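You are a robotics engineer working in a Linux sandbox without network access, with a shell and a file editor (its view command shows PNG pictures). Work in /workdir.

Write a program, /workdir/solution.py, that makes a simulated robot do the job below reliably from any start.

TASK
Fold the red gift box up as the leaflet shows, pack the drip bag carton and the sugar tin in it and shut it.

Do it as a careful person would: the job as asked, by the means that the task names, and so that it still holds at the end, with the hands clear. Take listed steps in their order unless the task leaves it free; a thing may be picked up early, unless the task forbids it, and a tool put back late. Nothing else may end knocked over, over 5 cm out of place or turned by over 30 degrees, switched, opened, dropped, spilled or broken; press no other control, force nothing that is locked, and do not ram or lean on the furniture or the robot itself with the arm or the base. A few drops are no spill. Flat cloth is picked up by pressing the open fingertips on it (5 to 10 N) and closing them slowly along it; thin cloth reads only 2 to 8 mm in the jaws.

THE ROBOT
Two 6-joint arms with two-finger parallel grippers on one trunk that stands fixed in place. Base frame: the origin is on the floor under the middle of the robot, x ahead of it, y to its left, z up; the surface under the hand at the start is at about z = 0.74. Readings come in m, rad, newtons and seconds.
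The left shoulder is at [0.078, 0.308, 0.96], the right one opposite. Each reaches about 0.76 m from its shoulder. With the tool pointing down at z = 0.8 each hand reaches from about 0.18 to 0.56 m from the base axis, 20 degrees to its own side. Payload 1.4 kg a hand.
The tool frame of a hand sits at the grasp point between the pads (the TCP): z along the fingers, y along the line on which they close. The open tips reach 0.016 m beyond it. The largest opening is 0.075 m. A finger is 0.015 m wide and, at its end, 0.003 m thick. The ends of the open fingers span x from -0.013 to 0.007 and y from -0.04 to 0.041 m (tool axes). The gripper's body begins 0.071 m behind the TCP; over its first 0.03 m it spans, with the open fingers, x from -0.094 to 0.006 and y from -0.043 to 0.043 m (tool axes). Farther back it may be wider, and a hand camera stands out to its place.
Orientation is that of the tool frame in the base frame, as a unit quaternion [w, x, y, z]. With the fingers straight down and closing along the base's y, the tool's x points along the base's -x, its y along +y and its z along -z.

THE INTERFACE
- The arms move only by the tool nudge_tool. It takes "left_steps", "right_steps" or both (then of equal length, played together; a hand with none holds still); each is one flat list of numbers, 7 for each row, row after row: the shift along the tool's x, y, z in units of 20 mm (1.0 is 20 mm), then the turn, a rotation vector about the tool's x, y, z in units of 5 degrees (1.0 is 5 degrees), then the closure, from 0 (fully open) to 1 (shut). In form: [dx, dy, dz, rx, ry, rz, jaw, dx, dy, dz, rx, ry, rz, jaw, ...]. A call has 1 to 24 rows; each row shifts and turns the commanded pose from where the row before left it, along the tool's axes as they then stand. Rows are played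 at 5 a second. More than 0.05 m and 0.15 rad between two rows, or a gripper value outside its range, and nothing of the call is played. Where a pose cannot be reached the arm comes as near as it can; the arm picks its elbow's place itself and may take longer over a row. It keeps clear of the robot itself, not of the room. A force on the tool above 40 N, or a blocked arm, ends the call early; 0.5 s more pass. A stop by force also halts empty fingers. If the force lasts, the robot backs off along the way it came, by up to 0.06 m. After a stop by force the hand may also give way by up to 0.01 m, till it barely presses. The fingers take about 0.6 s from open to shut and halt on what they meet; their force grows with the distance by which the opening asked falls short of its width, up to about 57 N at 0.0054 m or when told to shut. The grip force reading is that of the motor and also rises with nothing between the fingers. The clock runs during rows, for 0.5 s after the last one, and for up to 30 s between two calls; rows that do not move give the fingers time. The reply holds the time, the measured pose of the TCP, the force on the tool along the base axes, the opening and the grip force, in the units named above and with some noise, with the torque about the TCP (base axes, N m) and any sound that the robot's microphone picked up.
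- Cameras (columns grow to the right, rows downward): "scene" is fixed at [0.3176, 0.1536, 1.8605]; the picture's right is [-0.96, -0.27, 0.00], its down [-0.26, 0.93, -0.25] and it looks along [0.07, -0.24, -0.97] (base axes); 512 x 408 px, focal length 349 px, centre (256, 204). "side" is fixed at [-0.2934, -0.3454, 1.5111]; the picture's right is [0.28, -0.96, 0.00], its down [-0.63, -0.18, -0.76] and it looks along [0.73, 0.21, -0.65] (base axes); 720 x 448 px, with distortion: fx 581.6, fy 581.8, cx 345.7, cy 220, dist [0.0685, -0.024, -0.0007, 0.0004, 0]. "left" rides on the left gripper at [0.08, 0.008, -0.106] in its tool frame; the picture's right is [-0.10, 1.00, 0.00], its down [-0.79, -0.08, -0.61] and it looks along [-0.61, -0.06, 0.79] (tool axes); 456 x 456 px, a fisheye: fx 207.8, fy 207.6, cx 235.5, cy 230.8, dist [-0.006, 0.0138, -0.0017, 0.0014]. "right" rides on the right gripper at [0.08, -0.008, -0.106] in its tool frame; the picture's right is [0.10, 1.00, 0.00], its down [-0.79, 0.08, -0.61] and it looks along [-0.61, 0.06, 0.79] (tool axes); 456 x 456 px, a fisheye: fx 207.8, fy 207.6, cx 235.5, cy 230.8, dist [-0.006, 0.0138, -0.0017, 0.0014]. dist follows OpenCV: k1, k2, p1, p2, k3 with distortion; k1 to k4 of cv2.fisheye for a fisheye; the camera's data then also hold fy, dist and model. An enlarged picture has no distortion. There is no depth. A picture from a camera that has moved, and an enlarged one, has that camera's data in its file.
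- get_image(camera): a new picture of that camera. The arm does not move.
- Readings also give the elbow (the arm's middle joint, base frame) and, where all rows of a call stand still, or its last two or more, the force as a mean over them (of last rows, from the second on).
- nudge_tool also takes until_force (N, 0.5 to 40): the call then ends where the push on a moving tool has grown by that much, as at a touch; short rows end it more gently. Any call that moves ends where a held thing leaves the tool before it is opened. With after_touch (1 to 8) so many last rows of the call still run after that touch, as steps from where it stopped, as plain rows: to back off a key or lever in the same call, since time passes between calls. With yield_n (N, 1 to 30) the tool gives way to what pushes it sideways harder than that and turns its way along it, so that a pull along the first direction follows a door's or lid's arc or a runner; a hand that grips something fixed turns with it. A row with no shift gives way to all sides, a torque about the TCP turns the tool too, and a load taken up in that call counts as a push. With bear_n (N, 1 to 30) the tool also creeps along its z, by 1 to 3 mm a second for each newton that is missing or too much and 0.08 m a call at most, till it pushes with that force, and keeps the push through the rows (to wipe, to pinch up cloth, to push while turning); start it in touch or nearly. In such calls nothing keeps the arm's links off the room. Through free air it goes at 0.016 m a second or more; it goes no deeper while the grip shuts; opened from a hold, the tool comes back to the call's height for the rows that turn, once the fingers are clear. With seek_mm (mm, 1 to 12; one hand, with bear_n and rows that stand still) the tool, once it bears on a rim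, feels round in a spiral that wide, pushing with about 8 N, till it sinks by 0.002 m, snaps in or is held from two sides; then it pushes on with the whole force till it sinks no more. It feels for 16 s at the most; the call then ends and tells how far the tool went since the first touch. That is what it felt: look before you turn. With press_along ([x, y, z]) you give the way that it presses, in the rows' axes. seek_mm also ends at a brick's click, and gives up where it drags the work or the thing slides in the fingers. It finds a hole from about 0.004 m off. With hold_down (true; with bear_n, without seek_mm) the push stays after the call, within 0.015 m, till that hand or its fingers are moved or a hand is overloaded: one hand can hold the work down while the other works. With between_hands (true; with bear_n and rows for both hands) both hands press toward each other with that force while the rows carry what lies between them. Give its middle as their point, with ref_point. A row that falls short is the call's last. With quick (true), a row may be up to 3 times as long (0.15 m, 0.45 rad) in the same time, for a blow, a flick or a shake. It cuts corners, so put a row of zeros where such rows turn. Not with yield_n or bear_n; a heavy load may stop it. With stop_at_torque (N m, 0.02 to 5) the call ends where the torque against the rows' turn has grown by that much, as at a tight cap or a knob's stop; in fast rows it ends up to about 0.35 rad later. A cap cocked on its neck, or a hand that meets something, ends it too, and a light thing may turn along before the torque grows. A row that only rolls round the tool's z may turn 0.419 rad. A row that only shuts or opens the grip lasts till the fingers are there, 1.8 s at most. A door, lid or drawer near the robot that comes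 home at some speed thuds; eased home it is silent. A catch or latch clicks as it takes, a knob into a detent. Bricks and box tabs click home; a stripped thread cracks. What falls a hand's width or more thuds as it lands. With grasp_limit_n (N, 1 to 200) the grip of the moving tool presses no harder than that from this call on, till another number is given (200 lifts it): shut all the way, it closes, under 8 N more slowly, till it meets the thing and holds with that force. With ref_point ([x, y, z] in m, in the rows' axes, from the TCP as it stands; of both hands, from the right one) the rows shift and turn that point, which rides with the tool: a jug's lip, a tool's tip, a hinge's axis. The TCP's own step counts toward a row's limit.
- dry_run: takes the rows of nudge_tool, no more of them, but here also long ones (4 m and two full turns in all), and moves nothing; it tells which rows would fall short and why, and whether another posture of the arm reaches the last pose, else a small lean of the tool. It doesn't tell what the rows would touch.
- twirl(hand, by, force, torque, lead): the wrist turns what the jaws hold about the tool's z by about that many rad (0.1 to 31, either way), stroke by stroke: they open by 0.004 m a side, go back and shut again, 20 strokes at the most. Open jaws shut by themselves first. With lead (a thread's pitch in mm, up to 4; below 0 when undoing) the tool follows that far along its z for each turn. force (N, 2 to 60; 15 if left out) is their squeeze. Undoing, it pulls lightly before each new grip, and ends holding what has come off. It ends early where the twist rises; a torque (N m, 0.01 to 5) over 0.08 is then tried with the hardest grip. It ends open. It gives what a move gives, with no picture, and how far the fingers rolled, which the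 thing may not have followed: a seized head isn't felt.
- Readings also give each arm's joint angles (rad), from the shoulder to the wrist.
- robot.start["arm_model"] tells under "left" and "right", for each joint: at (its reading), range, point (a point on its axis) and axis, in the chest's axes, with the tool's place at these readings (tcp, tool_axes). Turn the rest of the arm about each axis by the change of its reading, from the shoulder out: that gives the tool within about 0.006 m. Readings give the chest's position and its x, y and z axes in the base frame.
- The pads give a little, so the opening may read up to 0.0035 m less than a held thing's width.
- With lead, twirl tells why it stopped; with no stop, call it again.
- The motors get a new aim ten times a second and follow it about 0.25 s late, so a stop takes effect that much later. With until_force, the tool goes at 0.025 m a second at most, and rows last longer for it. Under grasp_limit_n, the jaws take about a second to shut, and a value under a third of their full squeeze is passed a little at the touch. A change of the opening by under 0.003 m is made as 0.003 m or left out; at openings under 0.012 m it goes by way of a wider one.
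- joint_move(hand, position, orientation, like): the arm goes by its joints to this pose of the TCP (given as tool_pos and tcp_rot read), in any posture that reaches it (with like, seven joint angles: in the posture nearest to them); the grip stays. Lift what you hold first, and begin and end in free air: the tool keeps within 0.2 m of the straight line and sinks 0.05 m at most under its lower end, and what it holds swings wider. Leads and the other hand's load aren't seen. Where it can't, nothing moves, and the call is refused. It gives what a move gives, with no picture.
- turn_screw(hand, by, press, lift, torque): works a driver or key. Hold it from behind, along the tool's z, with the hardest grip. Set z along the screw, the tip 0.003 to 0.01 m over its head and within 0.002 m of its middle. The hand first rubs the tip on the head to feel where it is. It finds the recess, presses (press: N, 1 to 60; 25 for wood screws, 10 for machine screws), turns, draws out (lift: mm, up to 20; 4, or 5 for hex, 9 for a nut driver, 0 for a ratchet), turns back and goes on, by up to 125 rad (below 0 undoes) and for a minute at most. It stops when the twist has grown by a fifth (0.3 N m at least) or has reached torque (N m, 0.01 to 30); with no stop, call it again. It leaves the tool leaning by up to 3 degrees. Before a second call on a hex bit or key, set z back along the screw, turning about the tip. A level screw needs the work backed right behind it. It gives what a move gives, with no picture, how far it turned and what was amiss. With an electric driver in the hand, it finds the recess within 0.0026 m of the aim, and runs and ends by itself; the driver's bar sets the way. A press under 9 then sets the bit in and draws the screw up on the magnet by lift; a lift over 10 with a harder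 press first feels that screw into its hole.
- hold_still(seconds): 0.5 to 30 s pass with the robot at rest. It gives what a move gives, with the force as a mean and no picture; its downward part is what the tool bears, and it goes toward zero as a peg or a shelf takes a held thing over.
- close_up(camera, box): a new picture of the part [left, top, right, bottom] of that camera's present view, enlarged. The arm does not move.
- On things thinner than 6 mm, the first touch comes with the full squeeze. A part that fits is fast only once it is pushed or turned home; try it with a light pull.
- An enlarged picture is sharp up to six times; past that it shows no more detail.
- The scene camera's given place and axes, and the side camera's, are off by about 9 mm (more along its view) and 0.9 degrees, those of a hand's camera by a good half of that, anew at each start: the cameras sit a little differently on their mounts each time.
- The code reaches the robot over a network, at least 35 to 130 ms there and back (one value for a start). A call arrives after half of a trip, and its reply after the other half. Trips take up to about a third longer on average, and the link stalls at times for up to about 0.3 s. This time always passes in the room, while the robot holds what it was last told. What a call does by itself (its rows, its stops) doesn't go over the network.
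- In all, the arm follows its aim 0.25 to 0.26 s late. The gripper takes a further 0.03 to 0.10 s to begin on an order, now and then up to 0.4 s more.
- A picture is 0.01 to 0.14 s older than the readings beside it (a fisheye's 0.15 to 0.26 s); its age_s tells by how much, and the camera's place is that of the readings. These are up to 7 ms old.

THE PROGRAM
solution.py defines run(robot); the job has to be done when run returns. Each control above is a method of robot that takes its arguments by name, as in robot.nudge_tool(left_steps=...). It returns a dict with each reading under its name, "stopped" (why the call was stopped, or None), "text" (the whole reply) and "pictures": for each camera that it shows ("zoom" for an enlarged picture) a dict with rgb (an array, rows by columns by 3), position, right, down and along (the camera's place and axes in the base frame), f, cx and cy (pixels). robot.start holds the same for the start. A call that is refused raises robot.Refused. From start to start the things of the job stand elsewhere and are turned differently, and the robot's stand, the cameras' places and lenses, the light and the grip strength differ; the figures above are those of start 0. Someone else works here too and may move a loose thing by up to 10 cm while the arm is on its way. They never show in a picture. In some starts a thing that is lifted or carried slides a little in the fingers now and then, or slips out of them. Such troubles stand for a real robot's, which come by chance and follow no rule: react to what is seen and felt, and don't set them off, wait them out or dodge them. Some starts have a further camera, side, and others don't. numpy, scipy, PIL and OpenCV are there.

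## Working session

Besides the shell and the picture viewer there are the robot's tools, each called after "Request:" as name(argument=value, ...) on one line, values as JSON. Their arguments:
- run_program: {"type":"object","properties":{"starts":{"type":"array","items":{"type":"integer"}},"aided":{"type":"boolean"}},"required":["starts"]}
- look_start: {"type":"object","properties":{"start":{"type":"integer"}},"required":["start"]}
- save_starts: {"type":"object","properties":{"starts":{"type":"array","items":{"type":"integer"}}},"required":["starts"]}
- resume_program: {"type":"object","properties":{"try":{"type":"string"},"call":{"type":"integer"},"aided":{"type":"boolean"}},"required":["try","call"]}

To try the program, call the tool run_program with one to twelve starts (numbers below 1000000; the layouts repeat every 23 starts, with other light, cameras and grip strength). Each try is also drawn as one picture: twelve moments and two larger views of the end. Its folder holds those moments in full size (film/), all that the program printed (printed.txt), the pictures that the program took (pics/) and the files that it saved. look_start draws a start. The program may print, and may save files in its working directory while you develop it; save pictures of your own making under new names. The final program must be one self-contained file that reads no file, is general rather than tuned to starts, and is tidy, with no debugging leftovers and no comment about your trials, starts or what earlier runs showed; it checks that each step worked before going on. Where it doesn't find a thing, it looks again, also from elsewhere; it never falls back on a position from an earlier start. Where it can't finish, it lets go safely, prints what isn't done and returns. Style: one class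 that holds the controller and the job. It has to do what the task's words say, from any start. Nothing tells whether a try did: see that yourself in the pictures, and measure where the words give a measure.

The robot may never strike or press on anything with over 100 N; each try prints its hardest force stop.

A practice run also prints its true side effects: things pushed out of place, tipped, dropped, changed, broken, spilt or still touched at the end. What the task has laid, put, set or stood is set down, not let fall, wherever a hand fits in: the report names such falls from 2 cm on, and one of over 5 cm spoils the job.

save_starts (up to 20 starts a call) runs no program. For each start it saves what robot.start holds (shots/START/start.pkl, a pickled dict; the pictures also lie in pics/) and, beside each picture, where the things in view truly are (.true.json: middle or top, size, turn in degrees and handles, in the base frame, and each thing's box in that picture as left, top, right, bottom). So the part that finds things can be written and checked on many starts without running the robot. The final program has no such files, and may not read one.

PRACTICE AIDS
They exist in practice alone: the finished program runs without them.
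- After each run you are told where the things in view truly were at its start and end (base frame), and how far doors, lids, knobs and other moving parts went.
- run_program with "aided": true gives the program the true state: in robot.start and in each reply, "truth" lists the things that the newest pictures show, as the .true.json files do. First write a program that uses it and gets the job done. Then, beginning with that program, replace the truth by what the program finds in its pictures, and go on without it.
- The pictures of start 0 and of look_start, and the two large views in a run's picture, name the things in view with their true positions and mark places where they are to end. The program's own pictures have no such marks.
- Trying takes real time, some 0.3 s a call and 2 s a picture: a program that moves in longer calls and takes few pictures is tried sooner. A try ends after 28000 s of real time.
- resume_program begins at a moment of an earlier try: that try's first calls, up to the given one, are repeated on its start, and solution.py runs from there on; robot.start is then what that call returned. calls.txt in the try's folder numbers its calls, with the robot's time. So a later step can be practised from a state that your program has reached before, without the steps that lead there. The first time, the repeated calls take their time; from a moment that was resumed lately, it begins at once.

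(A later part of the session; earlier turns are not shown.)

Request:
run_program(starts=[49,51,54,56,57,58,61,62], aided=true)

```text
start 49: the program ran to its end; ended at 1193 s after 470 calls; force stops 0; side effects: none; picture: runs/077_start49/film.png
truly, at the start (base frame, m): red gift box middle [0.42, 0.067, 0.734], turned -150.0 degrees; drip bag carton middle [0.504, 0.302, 0.741], turned -64.0 degrees; red gift box inside top [0.422, 0.063, 0.735], turned -150.0 degrees; sugar tin middle [0.289, -0.351, 0.741], turned 56.0 degrees; red gift box right back ear middle [0.362, -0.061, 0.734], turned to 0.0 degrees (shut 90.0, open 0.0); red gift box right lid wing middle [0.412, -0.129, 0.734], turned to 0.0 degrees (shut 90.0, open 0.0); red gift box right inner wall middle [0.256, -0.026, 0.734], turned to 0.0 degrees (shut 90.0, open 0.0); red gift box right wall top middle [0.284, -0.01, 0.734], turned to 0.0 degrees (shut 90.0, open 0.0); red gift box right outer wall middle [0.313, 0.006, 0.734], turned to -0.0 degrees (shut 90.0, open 0.0); red gift box back wall middle [0.461, -0.006, 0.734], turned to -0.0 degrees (shut 90.0, open 0.0); red gift box lid middle [0.502, -0.077, 0.734], turned to -0.0 degrees (shut 90.0, open 0.0); red gift box right front ear middle [0.281, 0.082, 0.734], turned to -0.0 degrees (shut 90.0, open 0.0); red gift box tuck flap middle [0.54, -0.145, 0.734], turned to -0.0 degrees (shut 90.0, open 0.0); red gift box front wall middle [0.379, 0.139, 0.734], turned to 0.0 degrees (shut 90.0, open 0.0); red gift box left lid wing middle [0.592, -0.026, 0.734], turned to 0.0 degrees (shut 90.0, open 0.0); red gift box left back ear middle [0.559, 0.051, 0.734], turned to 0.0 degrees (shut 90.0, open 0.0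)
truly, at the end (base frame, m): red gift box middle [0.41, -0.025, 0.734], turned -86.0 degrees; drip bag carton middle [0.5, 0.363, 0.741], turned -38.0 degrees; red gift box inside top [0.414, -0.025, 0.735], turned -86.0 degrees; sugar tin middle [0.358, -0.451, 0.741], turned -161.0 degrees; red gift box right wall top middle [0.416, -0.115, 0.793], turned to 93.6 degrees (shut 90.0, open 0.0); red gift box left inner wall middle [0.397, 0.162, 0.738], turned to 7.2 degrees (shut 90.0, open 0.0); red gift box right lid wing middle [0.502, -0.123, 0.836], turned to 0.5 degrees (shut 90.0, open 0.0); red gift box right front ear middle [0.385, -0.117, 0.762], turned to 89.5 degrees (shut 90.0, open 0.0); red gift box right outer wall middle [0.416, -0.119, 0.763], turned to 89.5 degrees (shut 90.0, open 0.0); red gift box right inner wall middle [0.416, -0.112, 0.763], turned to 85.7 degrees (shut 90.0, open 0.0); red gift box right back ear middle [0.447, -0.113, 0.762], turned to 89.5 degrees (shut 90.0, open 0.0); red gift box left wall top middle [0.399, 0.13, 0.734], turned to 0.2 degrees (shut 90.0, open 0.0); red gift box left lid wing middle [0.487, 0.084, 0.836], turned to 0.1 degrees (shut 90.0, open 0.0); red gift box left outer wall middle [0.401, 0.097, 0.734], turned to 0.0 degrees (shut 90.0, open 0.0); red gift box left front ear middle [0.372, 0.062, 0.762], turned to 90.8 degrees (shut 90.0, open 0.0); red gift box left back ear middle [0.434, 0.067, 0.762], turned to 88.5 degrees (shut 90.0, open 0.0)
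truly, parts that move: red gift box right back ear turns from 90 (shut) to 0 (open) degrees: 0 at the start, -74.7 to 151.5 on the way, 89.5 at the end; red gift box right lid wing turns from 90 (shut) to 0 (open) degrees: 0 at the start, -1.3 to 0.5 on the way, 0.5 at the end; red gift box right inner wall turns from 90 (shut) to 0 (open) degrees: 0 at the start, 0 to 106.3 on the way, 85.7 at the end; red gift box right wall top turns from 90 (shut) to 0 (open) degrees: 0 at the start, 0 to 98.4 on the way, 93.6 at the end; red gift box right outer wall turns from 90 (shut) to 0 (open) degrees: -0 at the start, -0.4 to 90.3 on the way, 89.5 at the end; red gift box back wall turns from 90 (shut) to 0 (open) degrees: -0 at the start, -0.1 to 159.9 on the way, 88.9 at the end; red gift box lid turns from 90 (shut) to 0 (open) degrees: -0 at the start, -63.4 to 28.5 on the way, -33.4 at the end; red gift box right front ear turns from 90 (shut) to 0 (open) degrees: -0 at the start, -39.9 to 156 on the way, 89.5 at the end
Not finished (slanting the left side failed 4 times): the sides are not folded, the things are not packed, the lid is not shut

start 51: the program ran to its end; ended at 1649 s after 684 calls; force stops 0; side effects: none; picture: runs/077_start51/film.png
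truly, at the start (base frame, m): red gift box middle [0.436, -0.041, 0.738], turned -61.0 degrees; drip bag carton middle [0.412, 0.249, 0.745], turned -156.0 degrees; red gift box inside top [0.44, -0.039, 0.739], turned -61.0 degrees; sugar tin middle [0.654, -0.212, 0.745], turned 38.0 degrees; red gift box left inner wall middle [0.345, 0.124, 0.738], turned to 0.0 degrees (shut 90.0, open 0.0); red gift box left wall top middle [0.361, 0.096, 0.738], turned to 0.0 degrees (shut 90.0, open 0.0); red gift box left outer wall middle [0.377, 0.067, 0.738], turned to -0.0 degrees (shut 90.0, open 0.0); red gift box left front ear middle [0.31, 0.019, 0.738], turned to -0.0 degrees (shut 90.0, open 0.0); red gift box left back ear middle [0.453, 0.099, 0.738], turned to 0.0 degrees (shut 90.0, open 0.0); red gift box front wall middle [0.364, -0.081, 0.738], turned to 0.0 degrees (shut 90.0, open 0.0); red gift box right front ear middle [0.42, -0.18, 0.738], turned to -0.0 degrees (shut 90.0, open 0.0); red gift box back wall middle [0.51, 0.0, 0.738], turned to -0.0 degrees (shut 90.0, open 0.0); red gift box left lid wing middle [0.531, 0.13, 0.738], turned to 0.0 degrees (shut 90.0, open 0.0); red gift box right outer wall middle [0.496, -0.148, 0.738], turned to -0.0 degrees (shut 90.0, open 0.0); red gift box right wall top middle [0.512, -0.177, 0.738], turned to 0.0 degrees (shut 90.0, open 0.0); red gift box lid middle [0.581, 0.04, 0.738], turned to -0.0 degrees (shut 90.0, open 0.0)
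truly, at the end (base frame, m): red gift box middle [0.415, -0.004, 0.738], turned -91.0 degrees; drip bag carton middle [0.412, -0.009, 0.748], turned 88.0 degrees; red gift box inside top [0.419, -0.004, 0.739], turned -91.0 degrees; sugar tin middle [0.415, -0.001, 0.766], turned 87.0 degrees; red gift box right wall top middle [0.414, -0.095, 0.797], turned to 93.5 degrees (shut 90.0, open 0.0); red gift box left wall top middle [0.417, 0.086, 0.797], turned to 93.6 degrees (shut 90.0, open 0.0); red gift box right front ear middle [0.383, -0.094, 0.766], turned to 89.5 degrees (shut 90.0, open 0.0); red gift box right outer wall middle [0.414, -0.098, 0.768], turned to 89.5 degrees (shut 90.0, open 0.0); red gift box left front ear middle [0.386, 0.086, 0.766], turned to 89.5 degrees (shut 90.0, open 0.0); red gift box left outer wall middle [0.417, 0.089, 0.768], turned to 89.5 degrees (shut 90.0, open 0.0); red gift box right inner wall middle [0.414, -0.091, 0.767], turned to 85.8 degrees (shut 90.0, open 0.0); red gift box right lid wing middle [0.415, -0.084, 0.773], turned to 96.2 degrees (shut 90.0, open 0.0); red gift box left inner wall middle [0.417, 0.082, 0.767], turned to 85.7 degrees (shut 90.0, open 0.0); red gift box right back ear middle [0.444, -0.095, 0.765], turned to 89.5 degrees (shut 90.0, open 0.0); red gift box left lid wing middle [0.418, 0.077, 0.773], turned to 92.9 degrees (shut 90.0, open 0.0); red gift box left back ear middle [0.447, 0.085, 0.765], turned to 89.5 degrees (shut 90.0, open 0.0)
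truly, parts that move: red gift box left inner wall turns from 90 (shut) to 0 (open) degrees: 0 at the start, 0 to 107.5 on the way, 85.7 at the end; red gift box left wall top turns from 90 (shut) to 0 (open) degrees: 0 at the start, 0 to 98.2 on the way, 93.6 at the end; red gift box left outer wall turns from 90 (shut) to 0 (open) degrees: -0 at the start, -0.1 to 90.4 on the way, 89.5 at the end; red gift box left front ear turns from 90 (shut) to 0 (open) degrees: -0 at the start, -27.9 to 156.4 on the way, 89.5 at the end; red gift box left back ear turns from 90 (shut) to 0 (open) degrees: 0 at the start, -75.6 to 153.8 on the way, 89.5 at the end; red gift box front wall turns from 90 (shut) to 0 (open) degrees: 0 at the start, 0 to 146.9 on the way, 89.2 at the end; red gift box right front ear turns from 90 (shut) to 0 (open) degrees: -0 at the start, -27.9 to 158.3 on the way, 89.5 at the end; red gift box back wall turns from 90 (shut) to 0 (open) degrees: -0 at the start, -0.2 to 160.2 on the way, 91.2 at the end
packing the sugar tin: the sugar tin is not in the fingers
packing the sugar tin: the sugar tin is not in the fingers
The box is folded, packed and shut.

start 54: the program ran to its end; ended at 1299 s after 546 calls; force stops 0; side effects: none; picture: runs/077_start54/film.png
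truly, at the start (base frame, m): red gift box middle [0.482, -0.076, 0.744], turned 70.0 degrees; drip bag carton middle [0.408, 0.232, 0.752], turned -128.0 degrees; red gift box inside top [0.478, -0.075, 0.746], turned 70.0 degrees; sugar tin middle [0.644, -0.37, 0.752], turned 164.0 degrees; red gift box right lid wing middle [0.361, 0.078, 0.744], turned to 0.0 degrees (shut 90.0, open 0.0); red gift box tuck flap middle [0.253, 0.007, 0.744], turned to -0.0 degrees (shut 90.0, open 0.0); red gift box lid middle [0.326, -0.02, 0.744], turned to -0.0 degrees (shut 90.0, open 0.0); red gift box right back ear middle [0.443, 0.059, 0.744], turned to 0.0 degrees (shut 90.0, open 0.0); red gift box back wall middle [0.403, -0.048, 0.744], turned to -0.0 degrees (shut 90.0, open 0.0); red gift box right outer wall middle [0.524, 0.039, 0.744], turned to -0.0 degrees (shut 90.0, open 0.0); red gift box left lid wing middle [0.291, -0.117, 0.744], turned to 0.0 degrees (shut 90.0, open 0.0); red gift box right wall top middle [0.535, 0.07, 0.744], turned to 0.0 degrees (shut 90.0, open 0.0); red gift box right inner wall middle [0.546, 0.101, 0.744], turned to 0.0 degrees (shut 90.0, open 0.0); red gift box left back ear middle [0.366, -0.155, 0.744], turned to 0.0 degrees (shut 90.0, open 0.0); red gift box right front ear middle [0.598, 0.003, 0.744], turned to -0.0 degrees (shut 90.0, open 0.0); red gift box left inner wall middle [0.418, -0.253, 0.744], turned to 0.0 degrees (shut 90.0, open 0.0)
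truly, at the end (base frame, m): red gift box middle [0.41, -0.001, 0.744], turned -89.0 degrees; drip bag carton middle [0.3, 0.435, 0.752], turned -128.0 degrees; red gift box inside top [0.414, -0.001, 0.746], turned -89.0 degrees; sugar tin middle [0.644, -0.37, 0.752], turned 164.0 degrees; red gift box left lid wing middle [0.495, 0.104, 0.845], turned to 0.1 degrees (shut 90.0, open 0.0); red gift box right wall top middle [0.411, -0.091, 0.803], turned to 93.7 degrees (shut 90.0, open 0.0); red gift box right lid wing middle [0.498, -0.103, 0.845], turned to -0.3 degrees (shut 90.0, open 0.0); red gift box left wall top middle [0.408, 0.089, 0.803], turned to 93.7 degrees (shut 90.0, open 0.0); red gift box right front ear middle [0.38, -0.092, 0.773], turned to 89.5 degrees (shut 90.0, open 0.0); red gift box right outer wall middle [0.411, -0.095, 0.774], turned to 89.5 degrees (shut 90.0, open 0.0); red gift box left front ear middle [0.378, 0.089, 0.773], turned to 89.5 degrees (shut 90.0, open 0.0); red gift box left outer wall middle [0.408, 0.092, 0.774], turned to 89.5 degrees (shut 90.0, open 0.0); red gift box right inner wall middle [0.411, -0.087, 0.774], turned to 85.6 degrees (shut 90.0, open 0.0); red gift box left inner wall middle [0.408, 0.085, 0.774], turned to 85.6 degrees (shut 90.0, open 0.0); red gift box right back ear middle [0.442, -0.091, 0.773], turned to 89.5 degrees (shut 90.0, open 0.0); red gift box left back ear middle [0.439, 0.09, 0.773], turned to 89.5 degrees (shut 90.0, open 0.0)
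truly, parts that move: red gift box right lid wing turns from 90 (shut) to 0 (open) degrees: 0 at the start, -1 to 0.1 on the way, -0.3 at the end; red gift box tuck flap turns from 90 (shut) to 0 (open) degrees: -0 at the start, -4.6 to 13.1 on the way, -1.1 at the end; red gift box lid turns from 90 (shut) to 0 (open) degrees: -0 at the start, -67.1 to 27.7 on the way, -36.8 at the end; red gift box right back ear turns from 90 (shut) to 0 (open) degrees: 0 at the start, -76.6 to 154.5 on the way, 89.5 at the end; red gift box back wall turns from 90 (shut) to 0 (open) degrees: -0 at the start, -0.1 to 160.5 on the way, 89.3 at the end; red gift box right outer wall turns from 90 (shut) to 0 (open) degrees: -0 at the start, -0.1 to 90.2 on the way, 89.5 at the end; red gift box left lid wing turns from 90 (shut) to 0 (open) degrees: 0 at the start, 0 to 0.1 on the way, 0.1 at the end; red gift box right wall top turns from 90 (shut) to 0 (open) degrees: 0 at the start, 0 to 98.6 on the way, 93.7 at the end
packing the drip bag carton: the drip bag carton has moved
packing the drip bag carton: the drip bag carton has moved
packing the drip bag carton: the drip bag carton has moved
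packing the drip bag carton: the drip bag carton has moved
packing the drip bag carton: the drip bag carton has moved
packing the drip bag carton: the drip bag carton has moved
Not finished (packing the drip bag carton failed 6 times): the things are not packed, the lid is not shut

start 56: the program ran to its end; ended at 1760 s after 679 calls; force stops 0; side effects: none; picture: runs/077_start56/film.png
truly, at the start (base frame, m): red gift box middle [0.391, 0.075, 0.743], turned -156.0 degrees; drip bag carton middle [0.296, 0.277, 0.75], turned -76.0 degrees; red gift box inside top [0.393, 0.071, 0.744], turned -156.0 degrees; sugar tin middle [0.332, -0.326, 0.75], turned 20.0 degrees; red gift box front wall middle [0.357, 0.15, 0.743], turned to 0.0 degrees (shut 90.0, open 0.0); red gift box left front ear middle [0.46, 0.196, 0.743], turned to -0.0 degrees (shut 90.0, open 0.0); red gift box right front ear middle [0.254, 0.102, 0.743], turned to -0.0 degrees (shut 90.0, open 0.0); red gift box left outer wall middle [0.503, 0.126, 0.743], turned to -0.0 degrees (shut 90.0, open 0.0); red gift box right outer wall middle [0.279, 0.024, 0.743], turned to -0.0 degrees (shut 90.0, open 0.0); red gift box left wall top middle [0.533, 0.139, 0.743], turned to 0.0 degrees (shut 90.0, open 0.0); red gift box right wall top middle [0.249, 0.01, 0.743], turned to 0.0 degrees (shut 90.0, open 0.0); red gift box back wall middle [0.426, -0.002, 0.743], turned to -0.0 degrees (shut 90.0, open 0.0); red gift box left inner wall middle [0.562, 0.153, 0.743], turned to 0.0 degrees (shut 90.0, open 0.0); red gift box right inner wall middle [0.22, -0.003, 0.743], turned to 0.0 degrees (shut 90.0, open 0.0); red gift box left back ear middle [0.529, 0.047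, 0.743], turned to 0.0 degrees (shut 90.0, open 0.0); red gift box right back ear middle [0.322, -0.047, 0.743], turned to 0.0 degrees (shut 90.0, open 0.0)
truly, at the end (base frame, m): red gift box middle [0.404, 0.001, 0.743], turned -85.0 degrees; drip bag carton middle [0.392, 0.003, 0.753], turned -85.0 degrees; red gift box inside top [0.408, 0.001, 0.744], turned -85.0 degrees; sugar tin middle [0.398, 0.006, 0.771], turned 97.0 degrees; red gift box left wall top middle [0.396, 0.091, 0.802], turned to 93.6 degrees (shut 90.0, open 0.0); red gift box right wall top middle [0.412, -0.089, 0.802], turned to 93.3 degrees (shut 90.0, open 0.0); red gift box left outer wall middle [0.396, 0.094, 0.773], turned to 89.5 degrees (shut 90.0, open 0.0); red gift box left front ear middle [0.366, 0.088, 0.771], turned to 89.5 degrees (shut 90.0, open 0.0); red gift box right front ear middle [0.382, -0.092, 0.771], turned to 89.5 degrees (shut 90.0, open 0.0); red gift box right outer wall middle [0.412, -0.092, 0.773], turned to 89.5 degrees (shut 90.0, open 0.0); red gift box left inner wall middle [0.397, 0.087, 0.773], turned to 85.7 degrees (shut 90.0, open 0.0); red gift box left lid wing middle [0.398, 0.082, 0.778], turned to 92.3 degrees (shut 90.0, open 0.0); red gift box left back ear middle [0.426, 0.093, 0.771], turned to 89.5 degrees (shut 90.0, open 0.0); red gift box right inner wall middle [0.412, -0.085, 0.773], turned to 86.0 degrees (shut 90.0, open 0.0); red gift box right lid wing middle [0.412, -0.077, 0.778], turned to 101.1 degrees (shut 90.0, open 0.0); red gift box right back ear middle [0.442, -0.086, 0.771], turned to 89.5 degrees (shut 90.0, open 0.0)
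truly, parts that move: red gift box front wall turns from 90 (shut) to 0 (open) degrees: 0 at the start, 0 to 146.8 on the way, 89.2 at the end; red gift box left front ear turns from 90 (shut) to 0 (open) degrees: -0 at the start, -27.9 to 155.3 on the way, 89.5 at the end; red gift box right front ear turns from 90 (shut) to 0 (open) degrees: -0 at the start, -27.9 to 154.8 on the way, 89.5 at the end; red gift box left outer wall turns from 90 (shut) to 0 (open) degrees: -0 at the start, -0.1 to 90.2 on the way, 89.5 at the end; red gift box right outer wall turns from 90 (shut) to 0 (open) degrees: -0 at the start, -0.1 to 90.4 on the way, 89.5 at the end; red gift box left wall top turns from 90 (shut) to 0 (open) degrees: 0 at the start, 0 to 98.6 on the way, 93.6 at the end; red gift box right wall top turns from 90 (shut) to 0 (open) degrees: 0 at the start, -1.3 to 98.1 on the way, 93.3 at the end; red gift box back wall turns from 90 (shut) to 0 (open) degrees: -0 at the start, -0.1 to 160.2 on the way, 91.2 at the end
The box is folded, packed and shut.

start 57: the program ran to its end; ended at 1678 s after 645 calls; force stops 0; side effects: none; picture: runs/077_start57/film.png
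truly, at the start (base frame, m): red gift box middle [0.494, 0.01, 0.74], turned 45.0 degrees; drip bag carton middle [0.363, 0.36, 0.748], turned 77.0 degrees; red gift box inside top [0.491, 0.013, 0.742], turned 45.0 degrees; sugar tin middle [0.417, -0.281, 0.748], turned -50.0 degrees; red gift box left inner wall middle [0.36, -0.122, 0.74], turned to 0.0 degrees (shut 90.0, open 0.0); red gift box tuck flap middle [0.323, 0.183, 0.74], turned to -0.0 degrees (shut 90.0, open 0.0); red gift box left back ear middle [0.356, -0.011, 0.74], turned to 0.0 degrees (shut 90.0, open 0.0); red gift box left wall top middle [0.383, -0.099, 0.74], turned to 0.0 degrees (shut 90.0, open 0.0); red gift box lid middle [0.378, 0.128, 0.74], turned to -0.0 degrees (shut 90.0, open 0.0); red gift box left lid wing middle [0.304, 0.055, 0.74], turned to 0.0 degrees (shut 90.0, open 0.0); red gift box left outer wall middle [0.407, -0.076, 0.74], turned to -0.0 degrees (shut 90.0, open 0.0); red gift box back wall middle [0.435, 0.07, 0.74], turned to -0.0 degrees (shut 90.0, open 0.0); red gift box right lid wing middle [0.451, 0.201, 0.74], turned to 0.0 degrees (shut 90.0, open 0.0); red gift box left front ear middle [0.471, -0.128, 0.74], turned to -0.0 degrees (shut 90.0, open 0.0); red gift box right back ear middle [0.517, 0.149, 0.74], turned to 0.0 degrees (shut 90.0, open 0.0); red gift box front wall middle [0.553, -0.049, 0.74], turned to 0.0 degrees (shut 90.0, open 0.0)
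truly, at the end (base frame, m): red gift box middle [0.414, -0.003, 0.74], turned -85.0 degrees; drip bag carton middle [0.411, -0.004, 0.751], turned -85.0 degrees; red gift box inside top [0.418, -0.003, 0.742], turned -85.0 degrees; sugar tin middle [0.414, -0.005, 0.769], turned 95.0 degrees; red gift box right wall top middle [0.422, -0.093, 0.799], turned to 93.6 degrees (shut 90.0, open 0.0); red gift box left wall top middle [0.405, 0.087, 0.799], turned to 93.6 degrees (shut 90.0, open 0.0); red gift box right front ear middle [0.391, -0.096, 0.769], turned to 89.5 degrees (shut 90.0, open 0.0); red gift box right outer wall middle [0.422, -0.096, 0.77], turned to 89.5 degrees (shut 90.0, open 0.0); red gift box left outer wall middle [0.405, 0.09, 0.77], turned to 89.5 degrees (shut 90.0, open 0.0); red gift box left front ear middle [0.375, 0.084, 0.769], turned to 89.5 degrees (shut 90.0, open 0.0); red gift box right inner wall middle [0.421, -0.089, 0.77], turned to 85.7 degrees (shut 90.0, open 0.0); red gift box left inner wall middle [0.406, 0.083, 0.77], turned to 85.7 degrees (shut 90.0, open 0.0); red gift box left back ear middle [0.435, 0.089, 0.768], turned to 89.5 degrees (shut 90.0, open 0.0); red gift box right lid wing middle [0.422, -0.082, 0.775], turned to 96.3 degrees (shut 90.0, open 0.0); red gift box left lid wing middle [0.407, 0.077, 0.775], turned to 93.3 degrees (shut 90.0, open 0.0); red gift box right back ear middle [0.451, -0.09, 0.768], turned to 89.5 degrees (shut 90.0, open 0.0)
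truly, parts that move: red gift box left inner wall turns from 90 (shut) to 0 (open) degrees: 0 at the start, 0 to 109.2 on the way, 85.7 at the end; red gift box tuck flap turns from 90 (shut) to 0 (open) degrees: -0 at the start, -4.4 to 123.4 on the way, 88.2 at the end; red gift box left back ear turns from 90 (shut) to 0 (open) degrees: 0 at the start, -73.1 to 154.8 on the way, 89.5 at the end; red gift box left wall top turns from 90 (shut) to 0 (open) degrees: 0 at the start, 0 to 98.5 on the way, 93.6 at the end; red gift box lid turns from 90 (shut) to 0 (open) degrees: -0 at the start, -64.1 to 91.3 on the way, 91.3 at the end; red gift box left lid wing turns from 90 (shut) to 0 (open) degrees: 0 at the start, 0 to 159.6 on the way, 93.3 at the end; red gift box left outer wall turns from 90 (shut) to 0 (open) degrees: -0 at the start, -0.1 to 90.4 on the way, 89.5 at the end; red gift box back wall turns from 90 (shut) to 0 (open) degrees: -0 at the start, -0.1 to 159.4 on the way, 91.2 at the end
folding the right side: the tabs did not click
The box is folded, packed and shut.

start 58: the program ran to its end; ended at 1528 s after 597 calls; force stops 0; side effects: none; picture: runs/077_start58/film.png
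truly, at the start (base frame, m): red gift box middle [0.455, -0.039, 0.733], turned -60.0 degrees; drip bag carton middle [0.406, 0.241, 0.74], turned 102.0 degrees; red gift box inside top [0.459, -0.037, 0.734], turned -60.0 degrees; sugar tin middle [0.349, -0.364, 0.74], turned 79.0 degrees; red gift box right front ear middle [0.442, -0.179, 0.733], turned to -0.0 degrees (shut 90.0, open 0.0); red gift box front wall middle [0.384, -0.081, 0.733], turned to 0.0 degrees (shut 90.0, open 0.0); red gift box left front ear middle [0.327, 0.017, 0.733], turned to -0.0 degrees (shut 90.0, open 0.0); red gift box left inner wall middle [0.36, 0.123, 0.733], turned to 0.0 degrees (shut 90.0, open 0.0); red gift box left wall top middle [0.376, 0.095, 0.733], turned to 0.0 degrees (shut 90.0, open 0.0); red gift box left outer wall middle [0.393, 0.067, 0.733], turned to -0.0 degrees (shut 90.0, open 0.0); red gift box right outer wall middle [0.518, -0.145, 0.733], turned to -0.0 degrees (shut 90.0, open 0.0); red gift box right wall top middle [0.534, -0.174, 0.733], turned to 0.0 degrees (shut 90.0, open 0.0); red gift box right inner wall middle [0.551, -0.201, 0.733], turned to 0.0 degrees (shut 90.0, open 0.0); red gift box left back ear middle [0.469, 0.1, 0.733], turned to 0.0 degrees (shut 90.0, open 0.0); red gift box right back ear middle [0.584, -0.096, 0.733], turned to 0.0 degrees (shut 90.0, open 0.0); red gift box back wall middle [0.528, 0.003, 0.733], turned to -0.0 degrees (shut 90.0, open 0.0)
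truly, at the end (base frame, m): red gift box middle [0.422, 0.002, 0.733], turned -91.0 degrees; drip bag carton middle [0.422, 0.002, 0.743], turned 89.0 degrees; red gift box inside top [0.426, 0.002, 0.734], turned -91.0 degrees; sugar tin middle [0.421, 0.006, 0.761], turned 89.0 degrees; red gift box left wall top middle [0.424, 0.092, 0.792], turned to 93.6 degrees (shut 90.0, open 0.0); red gift box right wall top middle [0.42, -0.089, 0.792], turned to 93.6 degrees (shut 90.0, open 0.0); red gift box left front ear middle [0.393, 0.092, 0.761], turned to 89.5 degrees (shut 90.0, open 0.0); red gift box left outer wall middle [0.424, 0.095, 0.763], turned to 89.5 degrees (shut 90.0, open 0.0); red gift box right front ear middle [0.39, -0.088, 0.761], turned to 89.5 degrees (shut 90.0, open 0.0); red gift box right outer wall middle [0.42, -0.092, 0.763], turned to 89.5 degrees (shut 90.0, open 0.0); red gift box left inner wall middle [0.424, 0.088, 0.762], turned to 85.7 degrees (shut 90.0, open 0.0); red gift box right inner wall middle [0.42, -0.085, 0.762], turned to 85.7 degrees (shut 90.0, open 0.0); red gift box left lid wing middle [0.424, 0.082, 0.768], turned to 93.7 degrees (shut 90.0, open 0.0); red gift box right lid wing middle [0.421, -0.076, 0.768], turned to 100.9 degrees (shut 90.0, open 0.0); red gift box left back ear middle [0.453, 0.091, 0.76], turned to 89.5 degrees (shut 90.0, open 0.0); red gift box right back ear middle [0.45, -0.089, 0.76], turned to 89.5 degrees (shut 90.0, open 0.0)
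truly, parts that move: red gift box right front ear turns from 90 (shut) to 0 (open) degrees: -0 at the start, -29.3 to 156.1 on the way, 89.5 at the end; red gift box front wall turns from 90 (shut) to 0 (open) degrees: 0 at the start, 0 to 147.3 on the way, 89.2 at the end; red gift box left front ear turns from 90 (shut) to 0 (open) degrees: -0 at the start, -29.3 to 153.3 on the way, 89.5 at the end; red gift box left inner wall turns from 90 (shut) to 0 (open) degrees: 0 at the start, 0 to 111 on the way, 85.7 at the end; red gift box left wall top turns from 90 (shut) to 0 (open) degrees: 0 at the start, 0 to 98.5 on the way, 93.6 at the end; red gift box left outer wall turns from 90 (shut) to 0 (open) degrees: -0 at the start, -0.1 to 90.4 on the way, 89.5 at the end; red gift box right outer wall turns from 90 (shut) to 0 (open) degrees: -0 at the start, -0.1 to 89.9 on the way, 89.5 at the end; red gift box right wall top turns from 90 (shut) to 0 (open) degrees: 0 at the start, 0 to 98.3 on the way, 93.6 at the end
The box is folded, packed and shut.

start 61: the program ran to its end; ended at 1577 s after 624 calls; force stops 0; side effects: none; picture: runs/077_start61/film.png
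truly, at the start (base frame, m): red gift box middle [0.315, -0.066, 0.747], turned -125.0 degrees; drip bag carton middle [0.386, 0.316, 0.754], turned 177.0 degrees; red gift box inside top [0.318, -0.068, 0.748], turned -125.0 degrees; sugar tin middle [0.406, -0.397, 0.754], turned -25.0 degrees; red gift box left front ear middle [0.314, 0.075, 0.747], turned to -0.0 degrees (shut 90.0, open 0.0); red gift box left wall top middle [0.405, 0.061, 0.747], turned to 0.0 degrees (shut 90.0, open 0.0); red gift box left outer wall middle [0.386, 0.035, 0.747], turned to -0.0 degrees (shut 90.0, open 0.0); red gift box left inner wall middle [0.424, 0.088, 0.747], turned to 0.0 degrees (shut 90.0, open 0.0); red gift box front wall middle [0.247, -0.017, 0.747], turned to 0.0 degrees (shut 90.0, open 0.0); red gift box right outer wall middle [0.244, -0.166, 0.747], turned to -0.0 degrees (shut 90.0, open 0.0); red gift box right back ear middle [0.316, -0.206, 0.747], turned to 0.0 degrees (shut 90.0, open 0.0); red gift box right wall top middle [0.225, -0.193, 0.747], turned to 0.0 degrees (shut 90.0, open 0.0); red gift box right inner wall middle [0.206, -0.219, 0.747], turned to 0.0 degrees (shut 90.0, open 0.0); red gift box left back ear middle [0.448, -0.021, 0.747], turned to 0.0 degrees (shut 90.0, open 0.0); red gift box back wall middle [0.383, -0.114, 0.747], turned to -0.0 degrees (shut 90.0, open 0.0); red gift box right front ear middle [0.182, -0.111, 0.747], turned to -0.0 degrees (shut 90.0, open 0.0)
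truly, at the end (base frame, m): red gift box middle [0.412, -0.006, 0.747], turned -85.0 degrees; drip bag carton middle [0.409, -0.009, 0.757], turned 95.0 degrees; red gift box inside top [0.416, -0.006, 0.748], turned -85.0 degrees; sugar tin middle [0.409, -0.008, 0.775], turned 95.0 degrees; leaflet middle [0.669, -0.386, 0.878], turned -107.0 degrees; red gift box right wall top middle [0.419, -0.096, 0.806], turned to 93.6 degrees (shut 90.0, open 0.0); red gift box right front ear middle [0.389, -0.098, 0.775], turned to 89.5 degrees (shut 90.0, open 0.0); red gift box left wall top middle [0.404, 0.084, 0.806], turned to 93.6 degrees (shut 90.0, open 0.0); red gift box right outer wall middle [0.42, -0.099, 0.777], turned to 89.5 degrees (shut 90.0, open 0.0); red gift box right inner wall middle [0.419, -0.092, 0.776], turned to 85.7 degrees (shut 90.0, open 0.0); red gift box left outer wall middle [0.404, 0.087, 0.777], turned to 89.5 degrees (shut 90.0, open 0.0); red gift box right lid wing middle [0.419, -0.085, 0.782], turned to 96.6 degrees (shut 90.0, open 0.0); red gift box left front ear middle [0.374, 0.081, 0.775], turned to 89.5 degrees (shut 90.0, open 0.0); red gift box right back ear middle [0.449, -0.093, 0.774], turned to 89.5 degrees (shut 90.0, open 0.0); red gift box left inner wall middle [0.405, 0.08, 0.776], turned to 85.7 degrees (shut 90.0, open 0.0); red gift box left back ear middle [0.434, 0.086, 0.774], turned to 89.5 degrees (shut 90.0, open 0.0)
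truly, parts that move: red gift box left front ear turns from 90 (shut) to 0 (open) degrees: -0 at the start, -28.1 to 154.5 on the way, 89.5 at the end; red gift box left wall top turns from 90 (shut) to 0 (open) degrees: 0 at the start, -0.4 to 98 on the way, 93.6 at the end; red gift box left outer wall turns from 90 (shut) to 0 (open) degrees: -0 at the start, -0.1 to 90.4 on the way, 89.5 at the end; red gift box left inner wall turns from 90 (shut) to 0 (open) degrees: 0 at the start, 0 to 106.5 on the way, 85.7 at the end; red gift box front wall turns from 90 (shut) to 0 (open) degrees: 0 at the start, 0 to 147.1 on the way, 89.2 at the end; red gift box right outer wall turns from 90 (shut) to 0 (open) degrees: -0 at the start, -0.2 to 89.9 on the way, 89.5 at the end; red gift box right back ear turns from 90 (shut) to 0 (open) degrees: 0 at the start, -74.5 to 151.5 on the way, 89.5 at the end; red gift box right wall top turns from 90 (shut) to 0 (open) degrees: 0 at the start, 0 to 98.3 on the way, 93.6 at the end
The box is folded, packed and shut.

start 62: the program ran to its end; ended at 1626 s after 653 calls; force stops 0; side effects: none; picture: runs/077_start62/film.png
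truly, at the start (base frame, m): red gift box middle [0.468, 0.072, 0.743], turned -87.0 degrees; drip bag carton middle [0.386, 0.417, 0.751], turned -130.0 degrees; red gift box inside top [0.472, 0.072, 0.745], turned -87.0 degrees; sugar tin middle [0.488, -0.264, 0.751], turned 111.0 degrees; red gift box left front ear middle [0.38, 0.18, 0.743], turned to -0.0 degrees (shut 90.0, open 0.0); red gift box left outer wall middle [0.461, 0.194, 0.743], turned to -0.0 degrees (shut 90.0, open 0.0); red gift box front wall middle [0.385, 0.067, 0.743], turned to 0.0 degrees (shut 90.0, open 0.0); red gift box left wall top middle [0.459, 0.227, 0.743], turned to 0.0 degrees (shut 90.0, open 0.0); red gift box left inner wall middle [0.458, 0.259, 0.743], turned to 0.0 degrees (shut 90.0, open 0.0); red gift box left back ear middle [0.544, 0.19, 0.743], turned to 0.0 degrees (shut 90.0, open 0.0); red gift box back wall middle [0.552, 0.076, 0.743], turned to -0.0 degrees (shut 90.0, open 0.0); red gift box right front ear middle [0.392, -0.047, 0.743], turned to -0.0 degrees (shut 90.0, open 0.0); red gift box right outer wall middle [0.475, -0.051, 0.743], turned to -0.0 degrees (shut 90.0, open 0.0); red gift box left lid wing middle [0.628, 0.184, 0.743], turned to 0.0 degrees (shut 90.0, open 0.0); red gift box right wall top middle [0.477, -0.084, 0.743], turned to 0.0 degrees (shut 90.0, open 0.0); red gift box right back ear middle [0.556, -0.037, 0.743], turned to 0.0 degrees (shut 90.0, open 0.0)
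truly, at the end (base frame, m): red gift box middle [0.394, 0.0, 0.743], turned -84.0 degrees; drip bag carton middle [0.388, -0.001, 0.754], turned 96.0 degrees; red gift box inside top [0.398, 0.0, 0.745], turned -84.0 degrees; sugar tin middle [0.392, -0.003, 0.772], turned -85.0 degrees; red gift box left wall top middle [0.384, 0.089, 0.802], turned to 93.5 degrees (shut 90.0, open 0.0); red gift box right wall top middle [0.404, -0.09, 0.802], turned to 93.5 degrees (shut 90.0, open 0.0); red gift box right front ear middle [0.373, -0.093, 0.772], turned to 89.5 degrees (shut 90.0, open 0.0); red gift box left outer wall middle [0.384, 0.093, 0.773], turned to 89.5 degrees (shut 90.0, open 0.0); red gift box right outer wall middle [0.404, -0.093, 0.773], turned to 89.5 degrees (shut 90.0, open 0.0); red gift box left front ear middle [0.354, 0.086, 0.772], turned to 89.5 degrees (shut 90.0, open 0.0); red gift box left inner wall middle [0.385, 0.086, 0.773], turned to 85.8 degrees (shut 90.0, open 0.0); red gift box right inner wall middle [0.404, -0.086, 0.773], turned to 85.7 degrees (shut 90.0, open 0.0); red gift box left back ear middle [0.414, 0.093, 0.771], turned to 89.5 degrees (shut 90.0, open 0.0); red gift box left lid wing middle [0.387, 0.077, 0.779], turned to 100.6 degrees (shut 90.0, open 0.0); red gift box right lid wing middle [0.403, -0.078, 0.779], turned to 100.8 degrees (shut 90.0, open 0.0); red gift box right back ear middle [0.433, -0.087, 0.771], turned to 89.5 degrees (shut 90.0, open 0.0)
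truly, parts that move: red gift box left front ear turns from 90 (shut) to 0 (open) degrees: -0 at the start, -41.6 to 155.2 on the way, 89.5 at the end; red gift box left outer wall turns from 90 (shut) to 0 (open) degrees: -0 at the start, -0.2 to 90.4 on the way, 89.5 at the end; red gift box front wall turns from 90 (shut) to 0 (open) degrees: 0 at the start, 0 to 150.3 on the way, 89.2 at the end; red gift box left wall top turns from 90 (shut) to 0 (open) degrees: 0 at the start, 0 to 98.6 on the way, 93.5 at the end; red gift box left inner wall turns from 90 (shut) to 0 (open) degrees: 0 at the start, 0 to 106.8 on the way, 85.8 at the end; red gift box left back ear turns from 90 (shut) to 0 (open) degrees: 0 at the start, -76 to 151.2 on the way, 89.5 at the end; red gift box back wall turns from 90 (shut) to 0 (open) degrees: -0 at the start, -0.2 to 160.3 on the way, 91.2 at the end; red gift box right front ear turns from 90 (shut) to 0 (open) degrees: -0 at the start, -41.6 to 158.2 on the way, 89.5 at the end
putting the drip bag carton aside: the drip bag carton is not in the fingers
The box is folded, packed and shut.
```

```bash
cd /workdir && ls && wc -l src/*.py dev.py
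```

```text
L
S
__pycache__
body.py
calfit.pkl
chk.py
dev.py
ed.py
geo.py
kin.py
m0.png
m1.png
m2.png
main.tmp
mk
mont.py
off.py
old
pics
rect.png
runs
shots
solution.py
src
start0
state.pkl
t.py
t2.py
t3.py
t4.py
tv.py
vs.py
zone.npy
   78 src/a_base.py
   81 src/b_arm.py
  112 src/c_box.py
  331 src/d_see.py
  240 src/e_move.py
  142 src/f_look.py
   49 src/g_drag.py
  165 src/h_walls.py
  146 src/i_sides.py
  125 src/j_pack.py
   83 src/k_lid.py
  115 src/l_job.py
  119 dev.py
 1786 total
```

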